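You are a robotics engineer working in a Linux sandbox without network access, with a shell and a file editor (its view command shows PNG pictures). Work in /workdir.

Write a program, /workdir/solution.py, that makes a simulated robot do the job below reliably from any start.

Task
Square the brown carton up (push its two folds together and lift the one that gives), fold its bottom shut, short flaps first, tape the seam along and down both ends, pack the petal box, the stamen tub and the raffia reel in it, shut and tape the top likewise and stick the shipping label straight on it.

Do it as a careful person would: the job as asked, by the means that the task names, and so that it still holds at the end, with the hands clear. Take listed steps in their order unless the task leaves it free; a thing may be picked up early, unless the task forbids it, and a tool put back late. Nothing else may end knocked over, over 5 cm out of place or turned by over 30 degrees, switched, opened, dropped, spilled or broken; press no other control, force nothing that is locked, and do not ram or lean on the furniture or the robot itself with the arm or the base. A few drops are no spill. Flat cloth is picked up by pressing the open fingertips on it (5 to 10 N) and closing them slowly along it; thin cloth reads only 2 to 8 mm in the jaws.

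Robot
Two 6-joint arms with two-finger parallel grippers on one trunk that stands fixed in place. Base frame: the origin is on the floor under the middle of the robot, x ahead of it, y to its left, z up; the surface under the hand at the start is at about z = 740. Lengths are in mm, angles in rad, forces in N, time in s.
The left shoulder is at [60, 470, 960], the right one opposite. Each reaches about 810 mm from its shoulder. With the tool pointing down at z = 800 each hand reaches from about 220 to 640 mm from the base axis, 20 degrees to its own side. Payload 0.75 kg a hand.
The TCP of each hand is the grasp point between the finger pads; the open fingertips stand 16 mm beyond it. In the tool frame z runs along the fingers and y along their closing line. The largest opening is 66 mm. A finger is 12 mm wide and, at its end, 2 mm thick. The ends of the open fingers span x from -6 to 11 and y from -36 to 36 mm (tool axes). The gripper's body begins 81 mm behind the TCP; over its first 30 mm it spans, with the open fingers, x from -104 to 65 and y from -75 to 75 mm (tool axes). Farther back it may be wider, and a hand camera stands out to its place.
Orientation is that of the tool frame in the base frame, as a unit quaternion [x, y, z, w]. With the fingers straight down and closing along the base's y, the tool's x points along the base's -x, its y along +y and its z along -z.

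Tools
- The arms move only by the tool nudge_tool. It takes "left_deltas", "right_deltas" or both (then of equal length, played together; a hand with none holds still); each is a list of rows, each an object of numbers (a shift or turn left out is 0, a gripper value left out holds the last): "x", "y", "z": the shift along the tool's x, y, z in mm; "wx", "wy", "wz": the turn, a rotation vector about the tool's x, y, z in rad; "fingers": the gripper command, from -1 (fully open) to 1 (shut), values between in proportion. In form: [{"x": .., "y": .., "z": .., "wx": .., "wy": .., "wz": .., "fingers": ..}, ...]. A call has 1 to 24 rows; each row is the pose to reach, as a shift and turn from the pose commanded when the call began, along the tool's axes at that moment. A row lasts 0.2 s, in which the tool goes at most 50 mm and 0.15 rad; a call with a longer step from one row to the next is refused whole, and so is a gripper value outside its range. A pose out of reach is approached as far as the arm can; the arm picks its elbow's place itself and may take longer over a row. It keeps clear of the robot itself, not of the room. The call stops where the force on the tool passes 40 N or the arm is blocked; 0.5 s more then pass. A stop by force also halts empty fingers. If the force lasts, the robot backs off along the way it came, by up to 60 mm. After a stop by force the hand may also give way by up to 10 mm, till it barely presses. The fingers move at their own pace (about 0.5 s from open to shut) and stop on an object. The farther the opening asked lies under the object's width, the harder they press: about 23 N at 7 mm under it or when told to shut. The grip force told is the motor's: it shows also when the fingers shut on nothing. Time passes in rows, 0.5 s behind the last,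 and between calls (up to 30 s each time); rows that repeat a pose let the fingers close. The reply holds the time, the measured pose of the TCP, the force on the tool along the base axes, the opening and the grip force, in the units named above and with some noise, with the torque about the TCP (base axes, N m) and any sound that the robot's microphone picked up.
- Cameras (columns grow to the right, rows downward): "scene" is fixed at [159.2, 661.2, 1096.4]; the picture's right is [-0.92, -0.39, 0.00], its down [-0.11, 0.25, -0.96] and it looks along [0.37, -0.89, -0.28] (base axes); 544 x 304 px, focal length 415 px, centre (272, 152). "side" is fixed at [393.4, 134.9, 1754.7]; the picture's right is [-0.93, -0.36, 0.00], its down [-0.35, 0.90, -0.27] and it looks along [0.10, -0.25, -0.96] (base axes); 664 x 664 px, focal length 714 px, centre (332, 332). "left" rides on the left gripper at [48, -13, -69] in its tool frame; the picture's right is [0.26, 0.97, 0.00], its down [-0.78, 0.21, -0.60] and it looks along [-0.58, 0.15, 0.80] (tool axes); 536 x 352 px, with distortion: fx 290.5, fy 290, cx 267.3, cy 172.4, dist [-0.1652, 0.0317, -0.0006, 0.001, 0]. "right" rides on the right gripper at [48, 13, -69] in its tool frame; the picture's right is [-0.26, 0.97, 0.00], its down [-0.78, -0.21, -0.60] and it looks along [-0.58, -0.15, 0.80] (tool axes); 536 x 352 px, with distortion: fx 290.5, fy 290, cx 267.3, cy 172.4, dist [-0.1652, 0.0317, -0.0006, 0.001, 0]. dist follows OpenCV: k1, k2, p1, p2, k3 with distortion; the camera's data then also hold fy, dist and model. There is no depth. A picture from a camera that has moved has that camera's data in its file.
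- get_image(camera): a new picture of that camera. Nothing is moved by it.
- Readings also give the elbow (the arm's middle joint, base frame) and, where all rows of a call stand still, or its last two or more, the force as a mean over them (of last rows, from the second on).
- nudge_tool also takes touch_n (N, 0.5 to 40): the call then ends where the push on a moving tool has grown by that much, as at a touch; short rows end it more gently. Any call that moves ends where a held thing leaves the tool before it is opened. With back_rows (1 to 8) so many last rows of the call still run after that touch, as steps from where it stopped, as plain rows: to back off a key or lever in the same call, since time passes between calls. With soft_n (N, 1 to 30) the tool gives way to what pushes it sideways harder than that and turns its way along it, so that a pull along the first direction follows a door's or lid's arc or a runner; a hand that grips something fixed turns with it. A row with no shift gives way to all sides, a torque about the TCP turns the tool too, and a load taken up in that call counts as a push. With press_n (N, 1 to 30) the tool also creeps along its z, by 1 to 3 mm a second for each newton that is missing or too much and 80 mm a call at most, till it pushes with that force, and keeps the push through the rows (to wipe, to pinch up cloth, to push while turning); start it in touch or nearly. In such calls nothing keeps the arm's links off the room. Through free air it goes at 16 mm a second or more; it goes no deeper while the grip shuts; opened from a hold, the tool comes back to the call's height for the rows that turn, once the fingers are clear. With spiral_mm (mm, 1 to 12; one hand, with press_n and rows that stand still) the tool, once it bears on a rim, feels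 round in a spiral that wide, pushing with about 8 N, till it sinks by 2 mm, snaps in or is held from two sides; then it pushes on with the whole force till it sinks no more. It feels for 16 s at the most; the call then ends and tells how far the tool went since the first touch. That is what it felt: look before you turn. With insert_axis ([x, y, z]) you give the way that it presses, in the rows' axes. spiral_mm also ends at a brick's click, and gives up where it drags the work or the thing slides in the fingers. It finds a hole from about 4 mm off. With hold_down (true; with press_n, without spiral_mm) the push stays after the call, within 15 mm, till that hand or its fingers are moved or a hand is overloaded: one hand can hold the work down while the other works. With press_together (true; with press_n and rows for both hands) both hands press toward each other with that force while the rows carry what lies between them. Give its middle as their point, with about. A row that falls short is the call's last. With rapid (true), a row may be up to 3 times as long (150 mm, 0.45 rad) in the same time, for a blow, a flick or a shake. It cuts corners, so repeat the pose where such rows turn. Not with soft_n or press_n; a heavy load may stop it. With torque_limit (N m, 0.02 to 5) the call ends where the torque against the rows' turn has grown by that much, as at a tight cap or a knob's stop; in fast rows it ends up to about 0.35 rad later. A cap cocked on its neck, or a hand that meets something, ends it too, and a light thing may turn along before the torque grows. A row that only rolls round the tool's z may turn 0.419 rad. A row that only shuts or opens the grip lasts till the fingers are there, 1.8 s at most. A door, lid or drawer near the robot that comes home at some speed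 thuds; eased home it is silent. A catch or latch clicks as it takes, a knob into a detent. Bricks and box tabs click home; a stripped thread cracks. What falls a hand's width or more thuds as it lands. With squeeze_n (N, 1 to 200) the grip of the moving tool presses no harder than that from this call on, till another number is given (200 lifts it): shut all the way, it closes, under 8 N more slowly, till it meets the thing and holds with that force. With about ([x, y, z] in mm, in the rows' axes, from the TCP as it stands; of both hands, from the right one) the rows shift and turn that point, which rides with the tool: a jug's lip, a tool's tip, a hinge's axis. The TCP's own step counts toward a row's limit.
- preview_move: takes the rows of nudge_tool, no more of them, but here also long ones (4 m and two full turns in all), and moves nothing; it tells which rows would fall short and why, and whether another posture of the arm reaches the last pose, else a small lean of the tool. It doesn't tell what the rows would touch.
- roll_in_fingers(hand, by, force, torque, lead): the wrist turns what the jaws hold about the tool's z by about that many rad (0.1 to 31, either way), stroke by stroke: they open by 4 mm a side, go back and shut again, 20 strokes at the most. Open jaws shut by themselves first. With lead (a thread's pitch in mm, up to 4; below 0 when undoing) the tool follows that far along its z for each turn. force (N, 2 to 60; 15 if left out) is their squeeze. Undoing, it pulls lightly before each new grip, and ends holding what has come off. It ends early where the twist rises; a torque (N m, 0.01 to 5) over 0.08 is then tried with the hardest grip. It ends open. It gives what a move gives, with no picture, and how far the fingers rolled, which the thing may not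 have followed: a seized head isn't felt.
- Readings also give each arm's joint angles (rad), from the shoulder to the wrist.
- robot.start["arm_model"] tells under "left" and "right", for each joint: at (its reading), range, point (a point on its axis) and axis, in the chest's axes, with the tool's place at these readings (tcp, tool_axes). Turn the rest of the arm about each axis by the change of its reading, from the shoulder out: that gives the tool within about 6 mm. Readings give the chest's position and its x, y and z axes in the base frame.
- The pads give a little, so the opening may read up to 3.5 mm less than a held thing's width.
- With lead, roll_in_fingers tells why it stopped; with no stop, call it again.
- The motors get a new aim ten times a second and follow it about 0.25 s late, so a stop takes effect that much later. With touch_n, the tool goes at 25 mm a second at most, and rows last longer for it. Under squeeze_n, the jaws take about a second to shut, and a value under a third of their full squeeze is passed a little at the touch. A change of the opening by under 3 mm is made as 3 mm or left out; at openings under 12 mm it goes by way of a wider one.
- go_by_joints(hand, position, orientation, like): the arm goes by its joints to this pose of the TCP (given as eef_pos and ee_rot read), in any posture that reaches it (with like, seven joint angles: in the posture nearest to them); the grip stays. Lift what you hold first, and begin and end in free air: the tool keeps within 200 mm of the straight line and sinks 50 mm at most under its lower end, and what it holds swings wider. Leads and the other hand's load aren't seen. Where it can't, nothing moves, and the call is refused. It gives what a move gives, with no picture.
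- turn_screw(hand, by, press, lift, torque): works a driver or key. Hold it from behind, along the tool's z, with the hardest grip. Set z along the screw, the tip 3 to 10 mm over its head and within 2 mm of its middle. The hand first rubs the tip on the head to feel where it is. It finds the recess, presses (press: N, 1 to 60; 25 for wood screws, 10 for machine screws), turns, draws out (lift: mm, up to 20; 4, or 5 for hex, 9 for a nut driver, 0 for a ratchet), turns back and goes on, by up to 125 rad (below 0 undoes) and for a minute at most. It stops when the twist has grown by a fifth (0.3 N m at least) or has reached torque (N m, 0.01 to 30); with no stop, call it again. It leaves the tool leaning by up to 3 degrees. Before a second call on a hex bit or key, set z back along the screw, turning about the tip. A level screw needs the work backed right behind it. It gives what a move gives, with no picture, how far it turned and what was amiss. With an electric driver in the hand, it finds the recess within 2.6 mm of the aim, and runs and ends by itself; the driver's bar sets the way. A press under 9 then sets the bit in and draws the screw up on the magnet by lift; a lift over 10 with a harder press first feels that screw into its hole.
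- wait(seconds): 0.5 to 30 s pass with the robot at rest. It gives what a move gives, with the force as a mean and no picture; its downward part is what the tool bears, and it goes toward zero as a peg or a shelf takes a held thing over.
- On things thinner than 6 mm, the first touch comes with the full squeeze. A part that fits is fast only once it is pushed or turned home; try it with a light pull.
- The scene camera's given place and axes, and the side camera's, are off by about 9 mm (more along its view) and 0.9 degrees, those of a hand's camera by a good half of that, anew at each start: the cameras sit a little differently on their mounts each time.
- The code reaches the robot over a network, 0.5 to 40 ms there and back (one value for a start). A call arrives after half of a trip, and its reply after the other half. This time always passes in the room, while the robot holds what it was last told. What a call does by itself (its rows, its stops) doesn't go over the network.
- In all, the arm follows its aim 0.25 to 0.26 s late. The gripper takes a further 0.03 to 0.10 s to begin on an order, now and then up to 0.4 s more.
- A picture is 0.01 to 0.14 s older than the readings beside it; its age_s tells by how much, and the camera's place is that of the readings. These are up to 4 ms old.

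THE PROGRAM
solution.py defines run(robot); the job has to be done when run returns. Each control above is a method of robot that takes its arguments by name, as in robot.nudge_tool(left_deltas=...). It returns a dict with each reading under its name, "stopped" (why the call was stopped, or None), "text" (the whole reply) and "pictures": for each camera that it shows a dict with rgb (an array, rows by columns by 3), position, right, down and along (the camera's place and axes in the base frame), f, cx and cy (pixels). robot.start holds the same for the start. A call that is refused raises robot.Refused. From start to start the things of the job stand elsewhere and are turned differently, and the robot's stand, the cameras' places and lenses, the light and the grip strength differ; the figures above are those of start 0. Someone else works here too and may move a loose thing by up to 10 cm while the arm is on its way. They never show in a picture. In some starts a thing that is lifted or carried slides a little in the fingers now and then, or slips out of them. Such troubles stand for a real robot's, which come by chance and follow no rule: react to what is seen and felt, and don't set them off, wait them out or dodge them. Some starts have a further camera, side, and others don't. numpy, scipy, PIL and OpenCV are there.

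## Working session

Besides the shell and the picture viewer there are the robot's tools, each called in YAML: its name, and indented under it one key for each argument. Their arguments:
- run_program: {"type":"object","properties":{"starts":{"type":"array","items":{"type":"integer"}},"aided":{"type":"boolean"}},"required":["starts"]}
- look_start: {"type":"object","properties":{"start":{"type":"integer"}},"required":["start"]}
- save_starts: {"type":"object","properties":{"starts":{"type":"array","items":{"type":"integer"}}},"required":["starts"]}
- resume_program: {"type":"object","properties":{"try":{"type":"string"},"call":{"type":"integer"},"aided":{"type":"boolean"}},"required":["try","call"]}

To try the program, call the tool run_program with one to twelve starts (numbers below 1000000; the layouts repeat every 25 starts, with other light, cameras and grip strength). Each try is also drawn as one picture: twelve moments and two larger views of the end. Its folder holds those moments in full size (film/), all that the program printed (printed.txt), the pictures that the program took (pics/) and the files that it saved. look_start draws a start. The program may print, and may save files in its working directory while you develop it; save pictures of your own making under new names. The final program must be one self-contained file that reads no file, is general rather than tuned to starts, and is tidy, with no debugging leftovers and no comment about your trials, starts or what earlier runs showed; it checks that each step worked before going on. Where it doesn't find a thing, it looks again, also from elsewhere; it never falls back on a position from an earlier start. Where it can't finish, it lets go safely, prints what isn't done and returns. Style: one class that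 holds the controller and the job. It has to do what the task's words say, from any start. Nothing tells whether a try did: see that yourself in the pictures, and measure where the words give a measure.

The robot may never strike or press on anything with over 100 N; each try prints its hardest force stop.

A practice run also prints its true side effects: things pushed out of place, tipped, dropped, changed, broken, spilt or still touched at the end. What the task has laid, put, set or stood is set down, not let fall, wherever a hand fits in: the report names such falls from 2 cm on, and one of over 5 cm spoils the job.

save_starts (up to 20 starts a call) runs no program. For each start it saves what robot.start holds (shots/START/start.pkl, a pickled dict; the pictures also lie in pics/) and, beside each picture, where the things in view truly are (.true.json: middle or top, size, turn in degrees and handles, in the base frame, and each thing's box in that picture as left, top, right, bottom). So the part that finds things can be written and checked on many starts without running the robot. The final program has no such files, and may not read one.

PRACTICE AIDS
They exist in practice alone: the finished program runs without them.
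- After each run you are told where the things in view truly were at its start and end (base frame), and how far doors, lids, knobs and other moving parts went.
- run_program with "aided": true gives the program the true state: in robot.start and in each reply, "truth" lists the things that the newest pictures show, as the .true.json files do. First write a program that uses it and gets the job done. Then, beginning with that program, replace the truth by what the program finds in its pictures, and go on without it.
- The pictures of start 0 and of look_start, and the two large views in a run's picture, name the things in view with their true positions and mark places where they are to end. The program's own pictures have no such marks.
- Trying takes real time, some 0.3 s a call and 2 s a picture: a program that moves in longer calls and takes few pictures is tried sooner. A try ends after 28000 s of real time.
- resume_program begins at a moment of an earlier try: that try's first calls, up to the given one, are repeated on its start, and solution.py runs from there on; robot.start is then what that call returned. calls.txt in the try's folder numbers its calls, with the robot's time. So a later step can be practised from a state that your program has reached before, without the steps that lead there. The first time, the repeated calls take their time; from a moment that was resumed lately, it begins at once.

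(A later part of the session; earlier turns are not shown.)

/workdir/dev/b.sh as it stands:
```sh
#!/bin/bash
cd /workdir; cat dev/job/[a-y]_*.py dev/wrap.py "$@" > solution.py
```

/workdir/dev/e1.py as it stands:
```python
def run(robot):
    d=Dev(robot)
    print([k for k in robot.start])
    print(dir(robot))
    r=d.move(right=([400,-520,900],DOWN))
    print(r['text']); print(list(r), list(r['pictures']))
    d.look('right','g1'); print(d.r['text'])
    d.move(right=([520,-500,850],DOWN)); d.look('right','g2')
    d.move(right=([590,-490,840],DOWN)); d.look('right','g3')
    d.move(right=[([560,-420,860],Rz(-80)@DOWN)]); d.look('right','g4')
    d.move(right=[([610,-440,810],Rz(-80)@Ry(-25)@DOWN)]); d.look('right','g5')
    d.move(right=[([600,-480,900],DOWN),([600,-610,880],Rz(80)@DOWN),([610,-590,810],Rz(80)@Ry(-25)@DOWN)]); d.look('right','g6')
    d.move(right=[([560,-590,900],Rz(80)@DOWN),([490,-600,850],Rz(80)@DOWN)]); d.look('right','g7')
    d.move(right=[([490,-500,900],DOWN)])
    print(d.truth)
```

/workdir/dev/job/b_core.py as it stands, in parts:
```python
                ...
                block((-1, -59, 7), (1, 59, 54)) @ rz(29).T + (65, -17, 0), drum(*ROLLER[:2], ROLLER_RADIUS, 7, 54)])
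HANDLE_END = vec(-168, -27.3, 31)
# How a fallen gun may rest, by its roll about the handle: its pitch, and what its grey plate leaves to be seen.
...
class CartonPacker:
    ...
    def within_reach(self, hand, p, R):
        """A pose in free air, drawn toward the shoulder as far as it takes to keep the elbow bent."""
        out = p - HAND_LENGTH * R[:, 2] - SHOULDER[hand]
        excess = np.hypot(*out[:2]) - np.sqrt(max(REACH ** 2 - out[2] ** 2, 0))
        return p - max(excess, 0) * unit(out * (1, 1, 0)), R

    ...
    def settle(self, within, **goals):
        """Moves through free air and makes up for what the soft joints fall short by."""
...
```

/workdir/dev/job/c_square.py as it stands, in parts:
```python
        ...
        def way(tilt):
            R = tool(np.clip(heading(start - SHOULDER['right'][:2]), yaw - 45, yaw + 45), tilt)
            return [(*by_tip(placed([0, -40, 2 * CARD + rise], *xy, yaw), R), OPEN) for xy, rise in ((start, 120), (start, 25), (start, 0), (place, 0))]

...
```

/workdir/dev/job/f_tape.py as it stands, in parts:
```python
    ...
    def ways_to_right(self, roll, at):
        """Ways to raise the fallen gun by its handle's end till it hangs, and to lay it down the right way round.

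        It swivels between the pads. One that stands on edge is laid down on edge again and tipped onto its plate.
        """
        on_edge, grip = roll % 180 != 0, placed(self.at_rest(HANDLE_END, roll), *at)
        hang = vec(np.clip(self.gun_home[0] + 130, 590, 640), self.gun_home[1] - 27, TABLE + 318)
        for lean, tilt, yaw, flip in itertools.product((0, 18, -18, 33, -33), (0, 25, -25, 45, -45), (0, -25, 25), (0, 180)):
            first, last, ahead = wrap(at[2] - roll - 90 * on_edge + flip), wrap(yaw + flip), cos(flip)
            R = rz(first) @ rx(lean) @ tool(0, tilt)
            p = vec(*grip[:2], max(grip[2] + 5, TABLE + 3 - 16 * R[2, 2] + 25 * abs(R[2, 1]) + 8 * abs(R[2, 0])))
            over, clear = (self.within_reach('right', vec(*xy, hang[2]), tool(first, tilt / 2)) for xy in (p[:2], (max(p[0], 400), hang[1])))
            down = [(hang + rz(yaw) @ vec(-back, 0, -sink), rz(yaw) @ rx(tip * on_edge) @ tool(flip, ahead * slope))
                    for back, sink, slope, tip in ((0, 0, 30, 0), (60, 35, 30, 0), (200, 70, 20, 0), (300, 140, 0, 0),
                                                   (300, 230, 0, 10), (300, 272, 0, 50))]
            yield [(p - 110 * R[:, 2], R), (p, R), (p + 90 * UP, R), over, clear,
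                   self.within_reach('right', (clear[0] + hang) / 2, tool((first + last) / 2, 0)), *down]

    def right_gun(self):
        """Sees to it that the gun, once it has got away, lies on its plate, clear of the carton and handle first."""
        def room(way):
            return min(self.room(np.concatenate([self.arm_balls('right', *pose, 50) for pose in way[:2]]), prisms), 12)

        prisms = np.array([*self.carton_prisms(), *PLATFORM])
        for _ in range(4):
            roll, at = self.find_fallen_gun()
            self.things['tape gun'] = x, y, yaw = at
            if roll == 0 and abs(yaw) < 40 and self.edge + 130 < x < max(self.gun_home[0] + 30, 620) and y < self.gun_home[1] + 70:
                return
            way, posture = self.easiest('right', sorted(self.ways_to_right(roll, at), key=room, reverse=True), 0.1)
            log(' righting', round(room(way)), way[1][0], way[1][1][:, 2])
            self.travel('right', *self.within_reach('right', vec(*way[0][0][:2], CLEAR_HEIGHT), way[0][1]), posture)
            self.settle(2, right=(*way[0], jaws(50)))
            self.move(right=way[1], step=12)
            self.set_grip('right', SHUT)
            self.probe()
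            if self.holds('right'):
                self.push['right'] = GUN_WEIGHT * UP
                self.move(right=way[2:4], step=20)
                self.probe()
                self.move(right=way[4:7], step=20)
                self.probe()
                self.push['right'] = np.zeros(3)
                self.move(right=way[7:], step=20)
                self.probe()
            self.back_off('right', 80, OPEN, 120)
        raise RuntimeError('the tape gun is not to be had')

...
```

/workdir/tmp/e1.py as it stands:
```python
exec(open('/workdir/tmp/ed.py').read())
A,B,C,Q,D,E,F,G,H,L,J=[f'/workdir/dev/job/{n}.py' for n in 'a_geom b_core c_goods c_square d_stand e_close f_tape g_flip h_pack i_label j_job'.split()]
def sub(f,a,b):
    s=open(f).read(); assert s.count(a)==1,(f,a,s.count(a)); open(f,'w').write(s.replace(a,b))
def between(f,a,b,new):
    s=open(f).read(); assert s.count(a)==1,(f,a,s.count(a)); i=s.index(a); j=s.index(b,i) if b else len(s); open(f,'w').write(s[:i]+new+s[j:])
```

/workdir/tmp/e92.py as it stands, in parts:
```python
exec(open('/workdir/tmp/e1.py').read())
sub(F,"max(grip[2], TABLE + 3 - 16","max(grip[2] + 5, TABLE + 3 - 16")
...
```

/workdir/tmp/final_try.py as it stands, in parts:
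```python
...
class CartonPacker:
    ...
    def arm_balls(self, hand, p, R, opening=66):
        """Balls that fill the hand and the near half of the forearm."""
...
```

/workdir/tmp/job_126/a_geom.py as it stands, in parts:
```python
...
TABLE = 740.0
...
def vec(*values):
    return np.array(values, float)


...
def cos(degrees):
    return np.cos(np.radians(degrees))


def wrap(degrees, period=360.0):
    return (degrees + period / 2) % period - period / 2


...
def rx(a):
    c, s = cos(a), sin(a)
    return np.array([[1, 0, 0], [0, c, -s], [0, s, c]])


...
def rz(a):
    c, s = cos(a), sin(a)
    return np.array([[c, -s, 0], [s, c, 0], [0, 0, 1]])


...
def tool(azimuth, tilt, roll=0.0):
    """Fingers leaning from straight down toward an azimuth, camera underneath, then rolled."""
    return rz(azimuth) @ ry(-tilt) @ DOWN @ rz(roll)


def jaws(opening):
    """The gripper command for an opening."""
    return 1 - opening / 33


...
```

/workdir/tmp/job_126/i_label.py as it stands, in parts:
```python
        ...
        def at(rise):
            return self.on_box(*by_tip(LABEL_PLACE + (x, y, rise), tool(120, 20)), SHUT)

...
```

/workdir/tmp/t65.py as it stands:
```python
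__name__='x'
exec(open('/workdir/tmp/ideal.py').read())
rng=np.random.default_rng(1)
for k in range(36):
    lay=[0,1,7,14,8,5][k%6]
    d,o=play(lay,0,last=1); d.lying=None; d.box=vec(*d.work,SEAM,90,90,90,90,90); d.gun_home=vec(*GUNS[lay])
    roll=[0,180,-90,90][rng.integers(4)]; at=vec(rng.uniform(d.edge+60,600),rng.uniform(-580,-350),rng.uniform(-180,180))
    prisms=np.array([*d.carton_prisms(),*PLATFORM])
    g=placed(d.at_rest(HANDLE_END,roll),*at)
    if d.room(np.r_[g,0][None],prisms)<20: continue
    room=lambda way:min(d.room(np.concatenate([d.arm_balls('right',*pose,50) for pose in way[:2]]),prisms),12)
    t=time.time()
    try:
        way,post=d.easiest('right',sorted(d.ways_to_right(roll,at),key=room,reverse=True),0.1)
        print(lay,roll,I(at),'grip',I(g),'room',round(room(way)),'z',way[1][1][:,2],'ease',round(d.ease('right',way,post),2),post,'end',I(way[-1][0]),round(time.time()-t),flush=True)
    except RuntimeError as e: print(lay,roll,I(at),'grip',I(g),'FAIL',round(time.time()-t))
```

View /workdir/tmp/a.png

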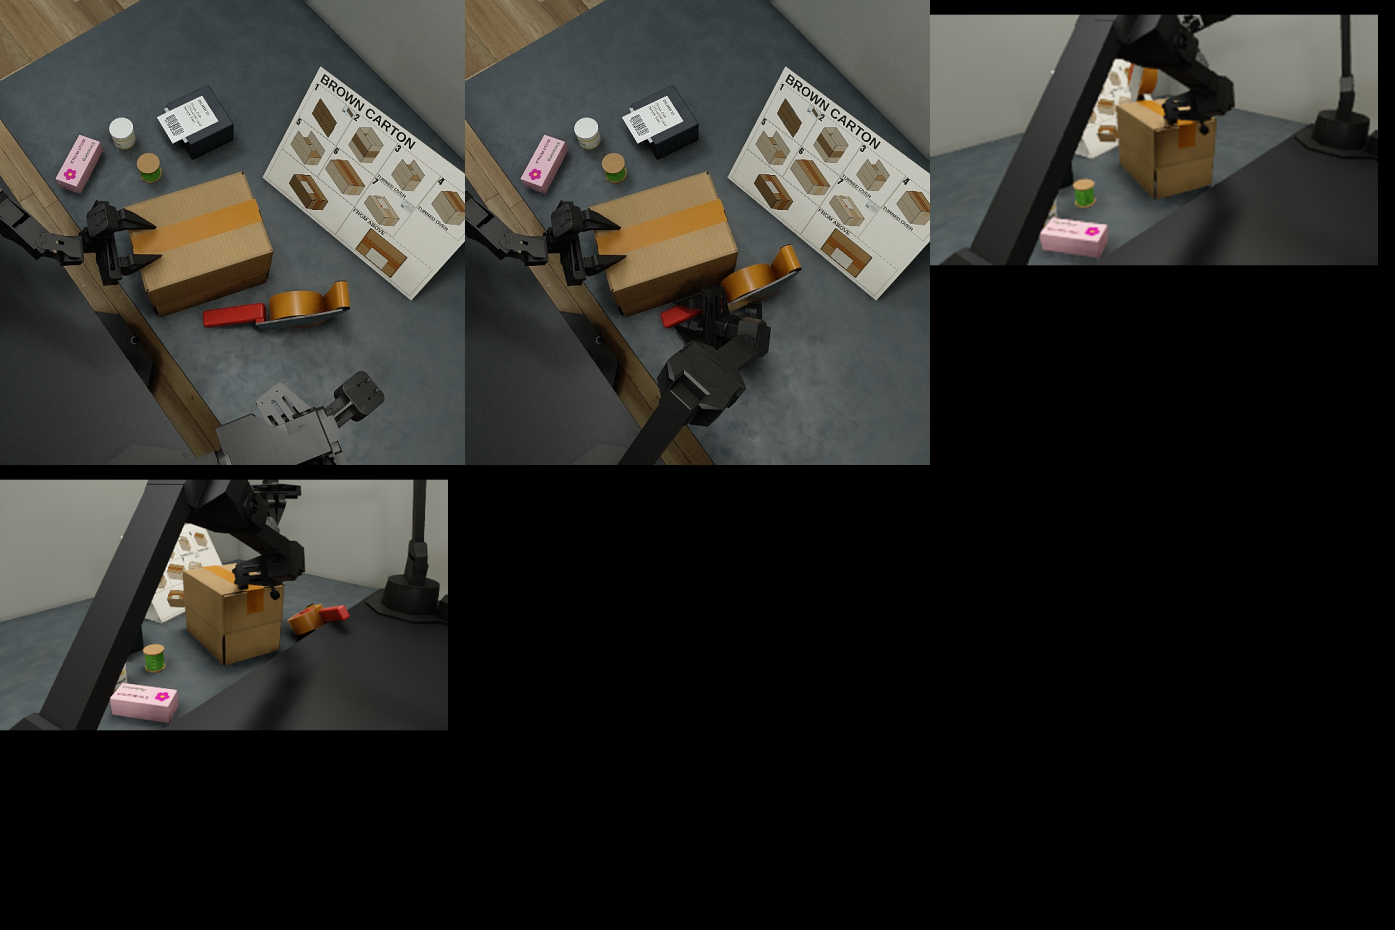

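```bash
cd /workdir && cat > tmp/e93.py <<'E'
exec(open('/workdir/tmp/e1.py').read())
sub(B,"HANDLE_END = vec(-168, -27.3, 31)","HANDLE_END = vec(-146, -27.3, 31)")
between(F,"        hang = vec(np.clip(","            yield [(p - 110",'''        hang = vec(np.clip(self.gun_home[0] + 130, 590, 640), self.gun_home[1] - 27, TABLE + 298)
        for tilt, lean, yaw, flip in itertools.product((0, 22, -22, 45, -45), (0, 15, -15, 30, -30), (0, -25, 25), (0, 180)):
            first, last, ahead = wrap(at[2] - roll - 90 * on_edge + flip), wrap(yaw + flip), cos(flip)
            R = rz(first) @ rx(lean) @ tool(0, tilt)
            p = vec(*grip[:2], max(grip[2] + 4, TABLE + 2 - 16 * R[2, 2] + 28 * abs(R[2, 1]) + 8 * abs(R[2, 0])))
            over, clear = (self.within_reach('right', vec(*xy, hang[2]), tool(first, tilt / 2))
                           for xy in (p[:2] - 60 * R[:2, 2], (max(p[0], 400), hang[1])))
            down = [(hang + rz(yaw) @ vec(-back, 0, -sink), rz(yaw) @ rx(tip * on_edge) @ tool(flip, ahead * slope))
                    for back, sink, slope, tip in ((0, 0, 30, 0), (55, 35, 30, 0), (185, 68, 20, 0), (278, 130, 0, 0),
                                                   (278, 210, 0, 10), (278, 252, 0, 50))]
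''')
sub(F,"self.arm_balls('right', *pose, 50) for pose in way[:2]]), prisms), 12)","self.arm_balls('right', *pose, 56) for pose in way[:2]]), prisms), 0)")
sub(F,"self.settle(2, right=(*way[0], jaws(50)))","self.settle(2, right=(*way[0], jaws(56)))")
E
python3 tmp/e93.py; bash dev/b.sh dev/r214.py; python3 tmp/t65.py | grep -c FAIL
```

```text
0
```

resume_program:
  try: "126_start214"
  call: 529
  aided: true

```text
start 214: the program ran to its end; ended at 1137 s after 497 calls; force stops 0; side effects: carton back bottom is still touched; carton front bottom is still touched; picture: runs/132_start214/film.png
truly, at the start (base frame, mm): brown carton middle [447.0, -156.0, 742.0], turned -87.0 degrees; petal box middle [325.0, 169.0, 760.0], turned 121.0 degrees; brown carton inside top [403.0, -158.0, 828.0], turned -87.0 degrees; stamen tub middle [452.0, 214.0, 769.0], turned -97.0 degrees; raffia reel middle [452.0, 108.0, 765.0], turned -62.0 degrees; shipping label middle [578.0, 133.0, 815.0], turned -98.0 degrees; brown carton left bottom flap middle [356.0, -125.0, 749.0], turned to 0.0 degrees (shut 90.0, open 0.0); brown carton front bottom flap middle [353.0, -160.0, 742.0], turned to 0.0 degrees (shut 90.0, open 0.0); brown carton left wall middle [446.0, -121.0, 749.0], turned to 2.0 degrees (shut 90.0, open 0.0); brown carton back bottom flap middle [361.0, -330.0, 752.0], turned to 0.0 degrees (shut 90.0, open 0.0); label feeder middle [604.0, 130.0, 777.0], turned -98.0 degrees; brown carton back wall middle [455.0, -326.0, 752.0], turned to 178.0 degrees (shut 90.0, open 0.0); brown carton right bottom flap middle [366.0, -365.0, 745.0], turned to -0.0 degrees (shut 90.0, open 0.0); brown carton left top flap middle [536.0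, -117.0, 749.0], turned to 0.0 degrees (shut 90.0, open 0.0); brown carton front top flap middle [541.0, -152.0, 742.0], turned to 0.0 degrees (shut 90.0, open 0.0); brown carton back top flap middle [548.0, -322.0, 752.0], turned to 0.0 degrees (shut 90.0, open 0.0)
truly, at the end (base frame, mm): brown carton middle [398.0, -207.0, 876.0], turned -15.0 degrees; petal box middle [334.0, 214.0, 760.0], turned -148.0 degrees; brown carton inside top [420.0, -123.0, 921.0], turned -15.0 degrees; stamen tub middle [452.0, 214.0, 769.0], turned -97.0 degrees; raffia reel middle [452.0, 108.0, 765.0], turned -62.0 degrees; shipping label middle [578.0, 133.0, 815.0], turned -98.0 degrees; brown carton left bottom flap middle [345.0, -104.0, 923.0], turned to 90.0 degrees (shut 90.0, open 0.0); brown carton left wall middle [304.0, -92.0, 876.0], turned to 89.1 degrees (shut 90.0, open 0.0); brown carton front bottom flap middle [409.0, -165.0, 927.0], turned to 90.3 degrees (shut 90.0, open 0.0); brown carton back bottom flap middle [434.0, -82.0, 927.0], turned to 90.3 degrees (shut 90.0, open 0.0); red tape gun middle [416.0, -517.0, 769.0], turned 2.0 degrees; brown carton back wall middle [445.0, -40.0, 876.0], turned to 90.9 degrees (shut 90.0, open 0.0); brown carton left top flap middle [304.0, -92.0, 786.0], turned to 0.0 degrees (shut 90.0, open 0.0); brown carton right bottom flap middle [498.0, -143.0, 923.0], turned to 90.0 degrees (shut 90.0, open 0.0); brown carton front top flap middle [398.0, -207.0, 783.0], turned to 0.0 degrees (shut 90.0, open 0.0); brown carton back top flap middle [445.0, -42.0, 783.0], turned to 2.4 degrees (shut 90.0, open 0.0)
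truly, parts that move: brown carton left bottom flap turns from 90 (shut) to 0 (open) degrees: 0 at the start, 0 to 90 on the way, 90 at the end; brown carton front bottom flap turns from 90 (shut) to 0 (open) degrees: 0 at the start, 0 to 90.3 on the way, 90.3 at the end; brown carton left wall turns from 90 (shut) to 0 (open) degrees: 2 at the start, 2 to 89.2 on the way, 89.1 at the end; brown carton back bottom flap turns from 90 (shut) to 0 (open) degrees: 0 at the start, 0 to 90.3 on the way, 90.3 at the end; brown carton back wall turns from 90 (shut) to 0 (open) degrees: 178 at the start, 90.8 to 178 on the way, 90.9 at the end; brown carton right bottom flap turns from 90 (shut) to 0 (open) degrees: -0 at the start, -0 to 90 on the way, 90 at the end; brown carton left top flap turns from 90 (shut) to 0 (open) degrees: 0 at the start, 0 to 0 on the way, 0 at the end; brown carton front top flap turns from 90 (shut) to 0 (open) degrees: 0 at the start, -0.7 to 0.2 on the way, 0 at the end
Trying again because an arm was stopped on its way.
```

```bash
cd /workdir; ls dev dev/job; grep -vE "^  s|^ last" runs/132_start214/out.txt | sed -E 's/np\.float(32|64)\(([-0-9]+)\.[0-9]*\)/\2/g; s/array//g' | cut -c1-260 | head -120
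```

```text
dev:
a1.py
a2.py
all.py
b.sh
c.py
clear.py
drop.py
e1.py
e10.py
e11.py
e12.py
e13.py
e14.py
e15.py
e16.py
e17.py
e18.py
e19.py
e2.py
e20.py
e21.py
e22.py
e23.py
e24.py
e25.py
e26.py
e27.py
e28.py
e29.py
e3.py
e30.py
e31.py
e32.py
e4.py
e5.py
e6.py
e7.py
e8.py
e9.py
f1.py
f2.py
f3.py
f4.py
f5.py
f6.py
f7.py
final.py
g.py
h.py
job
l.sh
lib.py
mk.sh
mock.py
off.py
r1.py
r214.py
s.sh
smoke.py
t.py
v.py
wrap.py
z.py

dev/job:
a_geom.py
b_core.py
c_goods.py
c_square.py
d_stand.py
e_close.py
f_tape.py
g_flip.py
h_pack.py
i_label.py
j_job.py
[533] l p=336,-109,946 e=0,0,5 F=1,-6,18 r p=299,-540,1110 e=-1,0,0 F=4,-1,4 551,-257,1110 yaw 25.0 tilt 102 STALE w 89 B 90 90 90 90 T -0 2 0 ? (389,-215,876 -18 90)
 fallen 402.0 -276.0 -30.0 0.69 [(-599, 0, ([ 523.7, -311.5,  -30.5])), (-136, 180, ([ 508.1, -360.4,  -29.6])), (836, -90, ([ 486.2, -374.9,  -35.3])), (536, 90, ([ 523.5, -326.2,  -35.8]))]
 righting 0 [ 384.8 -265.2  771.8] [ 0.3  0.4 -0.9]
[573] l p=334,-109,945 e=-2,0,5 F=0,0,17 r p=388,-264,775 e=3,1,3 F=-3,-2,2 w=41.0 472,-325,790 yaw -38.0 tilt 90 w 89 B 90 90 90 90 T -0 ? 0 -0 (389,-215,876 -18 90)
[575] l p=334,-109,945 e=-2,0,5 F=-1,0,17 r p=369,-290,1040 e=1,0,2 F=-5,-2,-7 w=33.8 396,-307,926 yaw -34.0 tilt 89 w 89 B 90 90 90 90 T -0 2 0 -0 (390,-215,876 -18 90)
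[577] l p=334,-109,945 e=-2,0,5 F=0,0,17 r p=594,-536,1043 e=-3,-3,5 F=1,0,-1 w=33.8 642,-536,929 yaw 1.0 tilt 90 w 89 B 90 90 90 90 T -0 2 0 ? (390,-215,876 -18 90)
[580] l p=334,-109,945 e=-2,0,5 F=0,-1,17 r p=322,-533,790 e=3,0,4 F=-5,3,4 w=33.8 429,-537,792 yaw -11.0 tilt 40 w 89 B 90 90 90 90 T -0 2 0 ? (390,-215,876 -18 90)
 fallen 342.0 -560.0 -10.0 0.74 [(975, 0, ([ 471. , -557.8,  -10.9])), (321, 180, ([ 215.3, -512.4,  169.8])), (-219, -90, ([ 226.8, -500.8,  165.5])), (304, 90, ([ 473.2, -544.1,   -5.2]))]
[624] l p=334,-109,945 e=-2,0,5 F=1,0,16 r p=364,-540,890 e=0,0,0 F=0,0,-4 415,-517,769 yaw 2.0 tilt 0 w 89 B 90 90 90 90 T -0 2 0 ? (390,-215,876 -18 90)
TAKEN 641 [ 454.3 -506.8    1.4]
  TEXT 642 ['heard: thud']
[644] l p=334,-109,945 e=-2,0,5 F=-1,0,18 r p=300,-540,1111 e=0,0,1 F=5,-1,3 481,-509,964 yaw -48.0 tilt 52 STALE w 89 B 90 90 90 90 T -0 2 0 ? (390,-215,876 -18 90)
DROP 0 2.77 481,-509,964 yaw -48.0 tilt 52 STALE
 fallen 650.0 -396.0 50.0 0.71 [(-1525, 0, ([ 734.2, -268.5,   46.8])), (214, 180, ([ 533. , -479.1, -134.8])), (-1338, -90, ([ 774.1, -299.9,   50.5])), (-1235, 90, ([ 700.5, -287.7,   51.7]))]
 righting 0 [ 655.2 -394.6  767. ] [ 0.2 -0.2 -1. ]
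[684] l p=334,-109,945 e=-2,0,4 F=0,0,17 r p=658,-396,770 e=2,-2,3 F=-10,-1,4 w=23.8 574,-452,770 yaw -137.0 tilt 172 w 89 B 90 90 90 90 T -0 ? 0 ? (390,-215,876 -18 90)
[686] l p=334,-109,945 e=-2,0,4 F=0,0,16 r p=573,-396,1034 e=4,-1,-4 F=0,0,-6 w=22.0 531,-415,926 yaw -135.0 tilt 113 w 89 B 90 90 90 90 T -0 2 0 ? (390,-215,876 -18 90)
[690] l p=334,-109,945 e=-2,0,4 F=0,0,17 r p=599,-535,1028 e=2,-2,-10 F=11,0,-2 w=21.6 620,-527,913 yaw -31.0 tilt 84 w 89 B 90 90 90 90 T -0 2 0 ? (390,-215,876 -18 90)
[692] l p=334,-109,945 e=-2,0,4 F=0,1,17 r p=342,-417,788 e=-3,-1,2 F=-2,0,10 w=22.0 449,-445,769 yaw -24.0 tilt 0 w 89 B 90 90 90 90 T -0 2 0 ? (390,-215,876 -18 90)
 fallen 358.0 -424.0 -20.0 0.65 [(170, 0, ([ 483.5, -450.2,  -24.4])), (-91, 180, ([ 251.5, -344.5,  155.6])), (-734, -90, ([ 256.6, -345.1,  155.7])), (-301, 90, ([ 489.3, -445. ,  -23.1]))]
TAKEN 736 [ 488.2 -453.   -24.7]
  TEXT 737 ['heard: thud']
[739] l p=334,-109,945 e=-2,0,5 F=1,0,17 r p=300,-540,1110 e=0,0,0 F=5,0,3 486,-313,1119 yaw 34.0 tilt 104 STALE w 89 B 90 90 90 90 T -0 2 0 ? (391,-214,876 -18 90)
DROP 1 3.43 486,-313,1119 yaw 34.0 tilt 104 STALE
 fallen 626.0 -292.0 -10.0 0.77 [(-211, 0, ([ 487.8, -301.9,  173.2])), (-325, 180, ([ 478. , -244.1,  173.4])), (-423, -90, ([ 479.6, -264.4, -178.8])), (-599, 90, ([ 500.4, -313.6,  177.7]))]
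 righting 0 [ 636. -292.  775.] [ 0.   0.3 -1. ]
[782] l p=334,-109,945 e=-2,0,4 F=0,0,16 r p=641,-292,783 e=5,0,8 F=2,0,6 w=25.2 535,-298,769 yaw 175.0 tilt 1 w 89 B 90 90 90 90 T ? ? 0 -0 (391,-214,876 -18 90)
[784] l p=334,-109,945 e=-2,0,4 F=0,0,16 r p=557,-329,1036 e=2,1,-2 F=2,0,-8 w=21.6 510,-342,931 yaw 174.0 tilt 63 w 89 B 90 90 90 90 T 0 3 0 -0 (394,-211,876 -17 90)
[787] l p=334,-109,945 e=-2,0,4 F=0,0,17 r p=597,-534,1034 e=0,-1,-4 F=12,1,-2 w=22.0 660,-545,934 yaw -26.0 tilt 58 w 89 B 90 90 90 90 T 0 3 0 ? (394,-211,876 -17 90)
[789] l p=334,-109,945 e=-2,0,4 F=0,0,15 r p=344,-414,787 e=-1,2,1 F=0,0,3 w=21.6 448,-442,770 yaw -25.0 tilt 1 w 89 B 90 90 90 90 T 0 3 0 ? (394,-211,876 -17 90)
 fallen 366.0 -424.0 -30.0 0.64 [(138, 0, ([ 483.1, -446.9,  -24.8])), (-121, 180, ([ 253.9, -337.8,  154.3])), (-917, -90, ([ 261.8, -334.2,  153. ])), (-970, 90, ([ 238.7, -389.5,  152.1]))]
TAKEN 833 [ 487.9 -449.5  -25. ]
  TEXT 834 ['heard: thud']
[836] l p=334,-109,945 e=-2,0,4 F=-1,-1,17 r p=300,-540,1111 e=0,0,1 F=5,0,2 474,-517,965 yaw -62.0 tilt 53 STALE w 89 B 90 90 90 90 T 0 3 0 ? (394,-211,876 -17 90)
DROP 0 2.22 474,-517,965 yaw -62.0 tilt 53 STALE
 fallen 542.0 -280.0 -90.0 0.66 [(-1370, 0, ([ 507.7, -134.6,   92.7])), (-127, 180, ([ 521.3, -419.2,  -87.7])), (-1393, -90, ([ 543.8, -115.3,  100.2])), (-1209, 90, ([ 505.5, -138.4,   94.5]))]
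 righting 0 [ 542.8 -272.2  767. ] [-0.3  0.4 -0.9]
[879] l p=334,-109,945 e=-2,0,4 F=0,1,18 r p=541,-272,766 e=-2,0,-1 F=3,0,2 w=22.7 531,-371,771 yaw -85.0 tilt 169 w 89 B 90 90 90 ? T 0 ? 0 1 (394,-211,876 -17 90)
[881] l p=334,-109,945 e=-2,0,4 F=0,-1,17 r p=558,-295,1028 e=1,-1,-10 F=0,1,-8 w=22.0 541,-335,919 yaw -90.0 tilt 106 w 89 B 90 90 90 90 T 0 ? 0 1 (394,-211,876 -17 90)
[884] l p=334,-109,945 e=-2,0,4 F=0,0,16 r p=598,-534,1028 e=1,-1,-10 F=11,-2,-2 w=22.0 605,-517,911 yaw 0.0 tilt 83 w 89 B 90 90 90 90 T 0 3 0 ? (394,-211,876 -17 90)
[886] l p=334,-109,945 e=-2,0,4 F=0,0,17 r p=316,-535,785 e=-3,-2,-1 F=-2,-2,12 w=22.0 417,-518,772 yaw 0.0 tilt 5 w 89 B 90 90 90 90 T 0 3 0 ? (394,-211,876 -17 90)
 fallen 322.0 -536.0 0.0 0.73 [(444, 0, ([ 448.5, -505.9,    0.9])), (155, 180, ([ 192.8, -507.7, -179.9])), (-390, -90, ([ 199.1, -499.2,  176.8])), (-422, 90, ([ 199.2, -561.3,  176.8]))]
TAKEN 928 [ 452.9 -507.6    0.3]
  TEXT 929 ['heard: thud']
[931] l p=334,-109,945 e=-2,0,4 F=0,0,17 r p=300,-540,1110 e=0,0,0 F=6,-1,3 492,-314,1118 yaw 31.0 tilt 103 STALE w 89 B 90 90 90 90 T 0 3 0 ? (398,-207,876 -15 90)
DROP 1 3.42 492,-314,1118 yaw 31.0 tilt 103 STALE
 fallen 670.0 -420.0 -40.0 0.76 [(-100, 0, ([ 556.2, -365.6,  142.8])), (-320, 180, ([ 781.1, -534.1,  -37.4])), (-163, -90, ([ 571.6, -337.3,  153.3])), (-655, 90, ([ 558.7, -378. ,  147.4]))]
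 righting 0 [ 689.  -432.1  775. ] [ 0.3  0.4 -0.9]
[971] l p=334,-109,945 e=-2,0,4 F=0,0,17 r p=690,-434,776 e=1,-2,1 F=-9,-1,4 w=33.1 593,-381,770 yaw 144.0 tilt 1 w 89 B 90 90 90 90 T 0 3 0 ? (398,-207,876 -15 90)
[973] l p=334,-109,945 e=-2,0,4 F=0,0,17 r p=578,-460,1032 e=3,-2,-6 F=1,0,-8 w=22.0 527,-444,923 yaw 144.0 tilt 66 w 89 B 90 90 90 90 T -1 4 0 ? (398,-206,876 -15 90)
[976] l p=334,-109,945 e=-2,0,4 F=0,0,17 r p=598,-537,1027 e=1,-3,-11 F=11,1,-2 w=22.0 662,-549,922 yaw -27.0 tilt 62 w 89 B 90 90 90 90 T -1 4 0 ? (398,-206,876 -15 90)
  TEXT 977 ['stopped in row 13 (right hand): the held thing left the tool; the commanded pose is now the measured one']
[977] l p=334,-109,945 e=-2,0,5 F=0,2,0 r p=408,-447,952 e=0,0,0 F=1,0,2 
MISHAP an arm was stopped on its way ['take_gun', 'right_gun', 'move', 'move', 'check_stop']
[978] l p=334,-109,945 e=-2,0,5 F=0,2,0 r p=408,-447,952 e=0,0,0 F=1,0,2 423,-503,769 yaw -9.0 tilt 0 w 89 B 90 90 90 90 T -0 3 0 ? (398,-207,876 -15 90)
 fallen 330.0 -504.0 -10.0 0.71 [(414, 0, ([ 458.8, -496.2,   -8.4])), (112, 180, ([ 207.3, -454.5,  170. ])), (-247, -90, ([ 212.4, -451.3,  168.2])), (-324, 90, ([ 205.4, -509.4,  166.7]))]
TAKEN 1022 [ 462.9 -499.5   -9.4]
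[1026] l p=334,-108,945 e=-2,1,5 F=1,0,16 r p=364,-538,890 e=0,0,0 F=0,1,-4 416,-517,769 yaw 2.0 tilt 0 w 89 B 90 90 90 90 T 0 2 0 ? (398,-207,876 -15 90)
```

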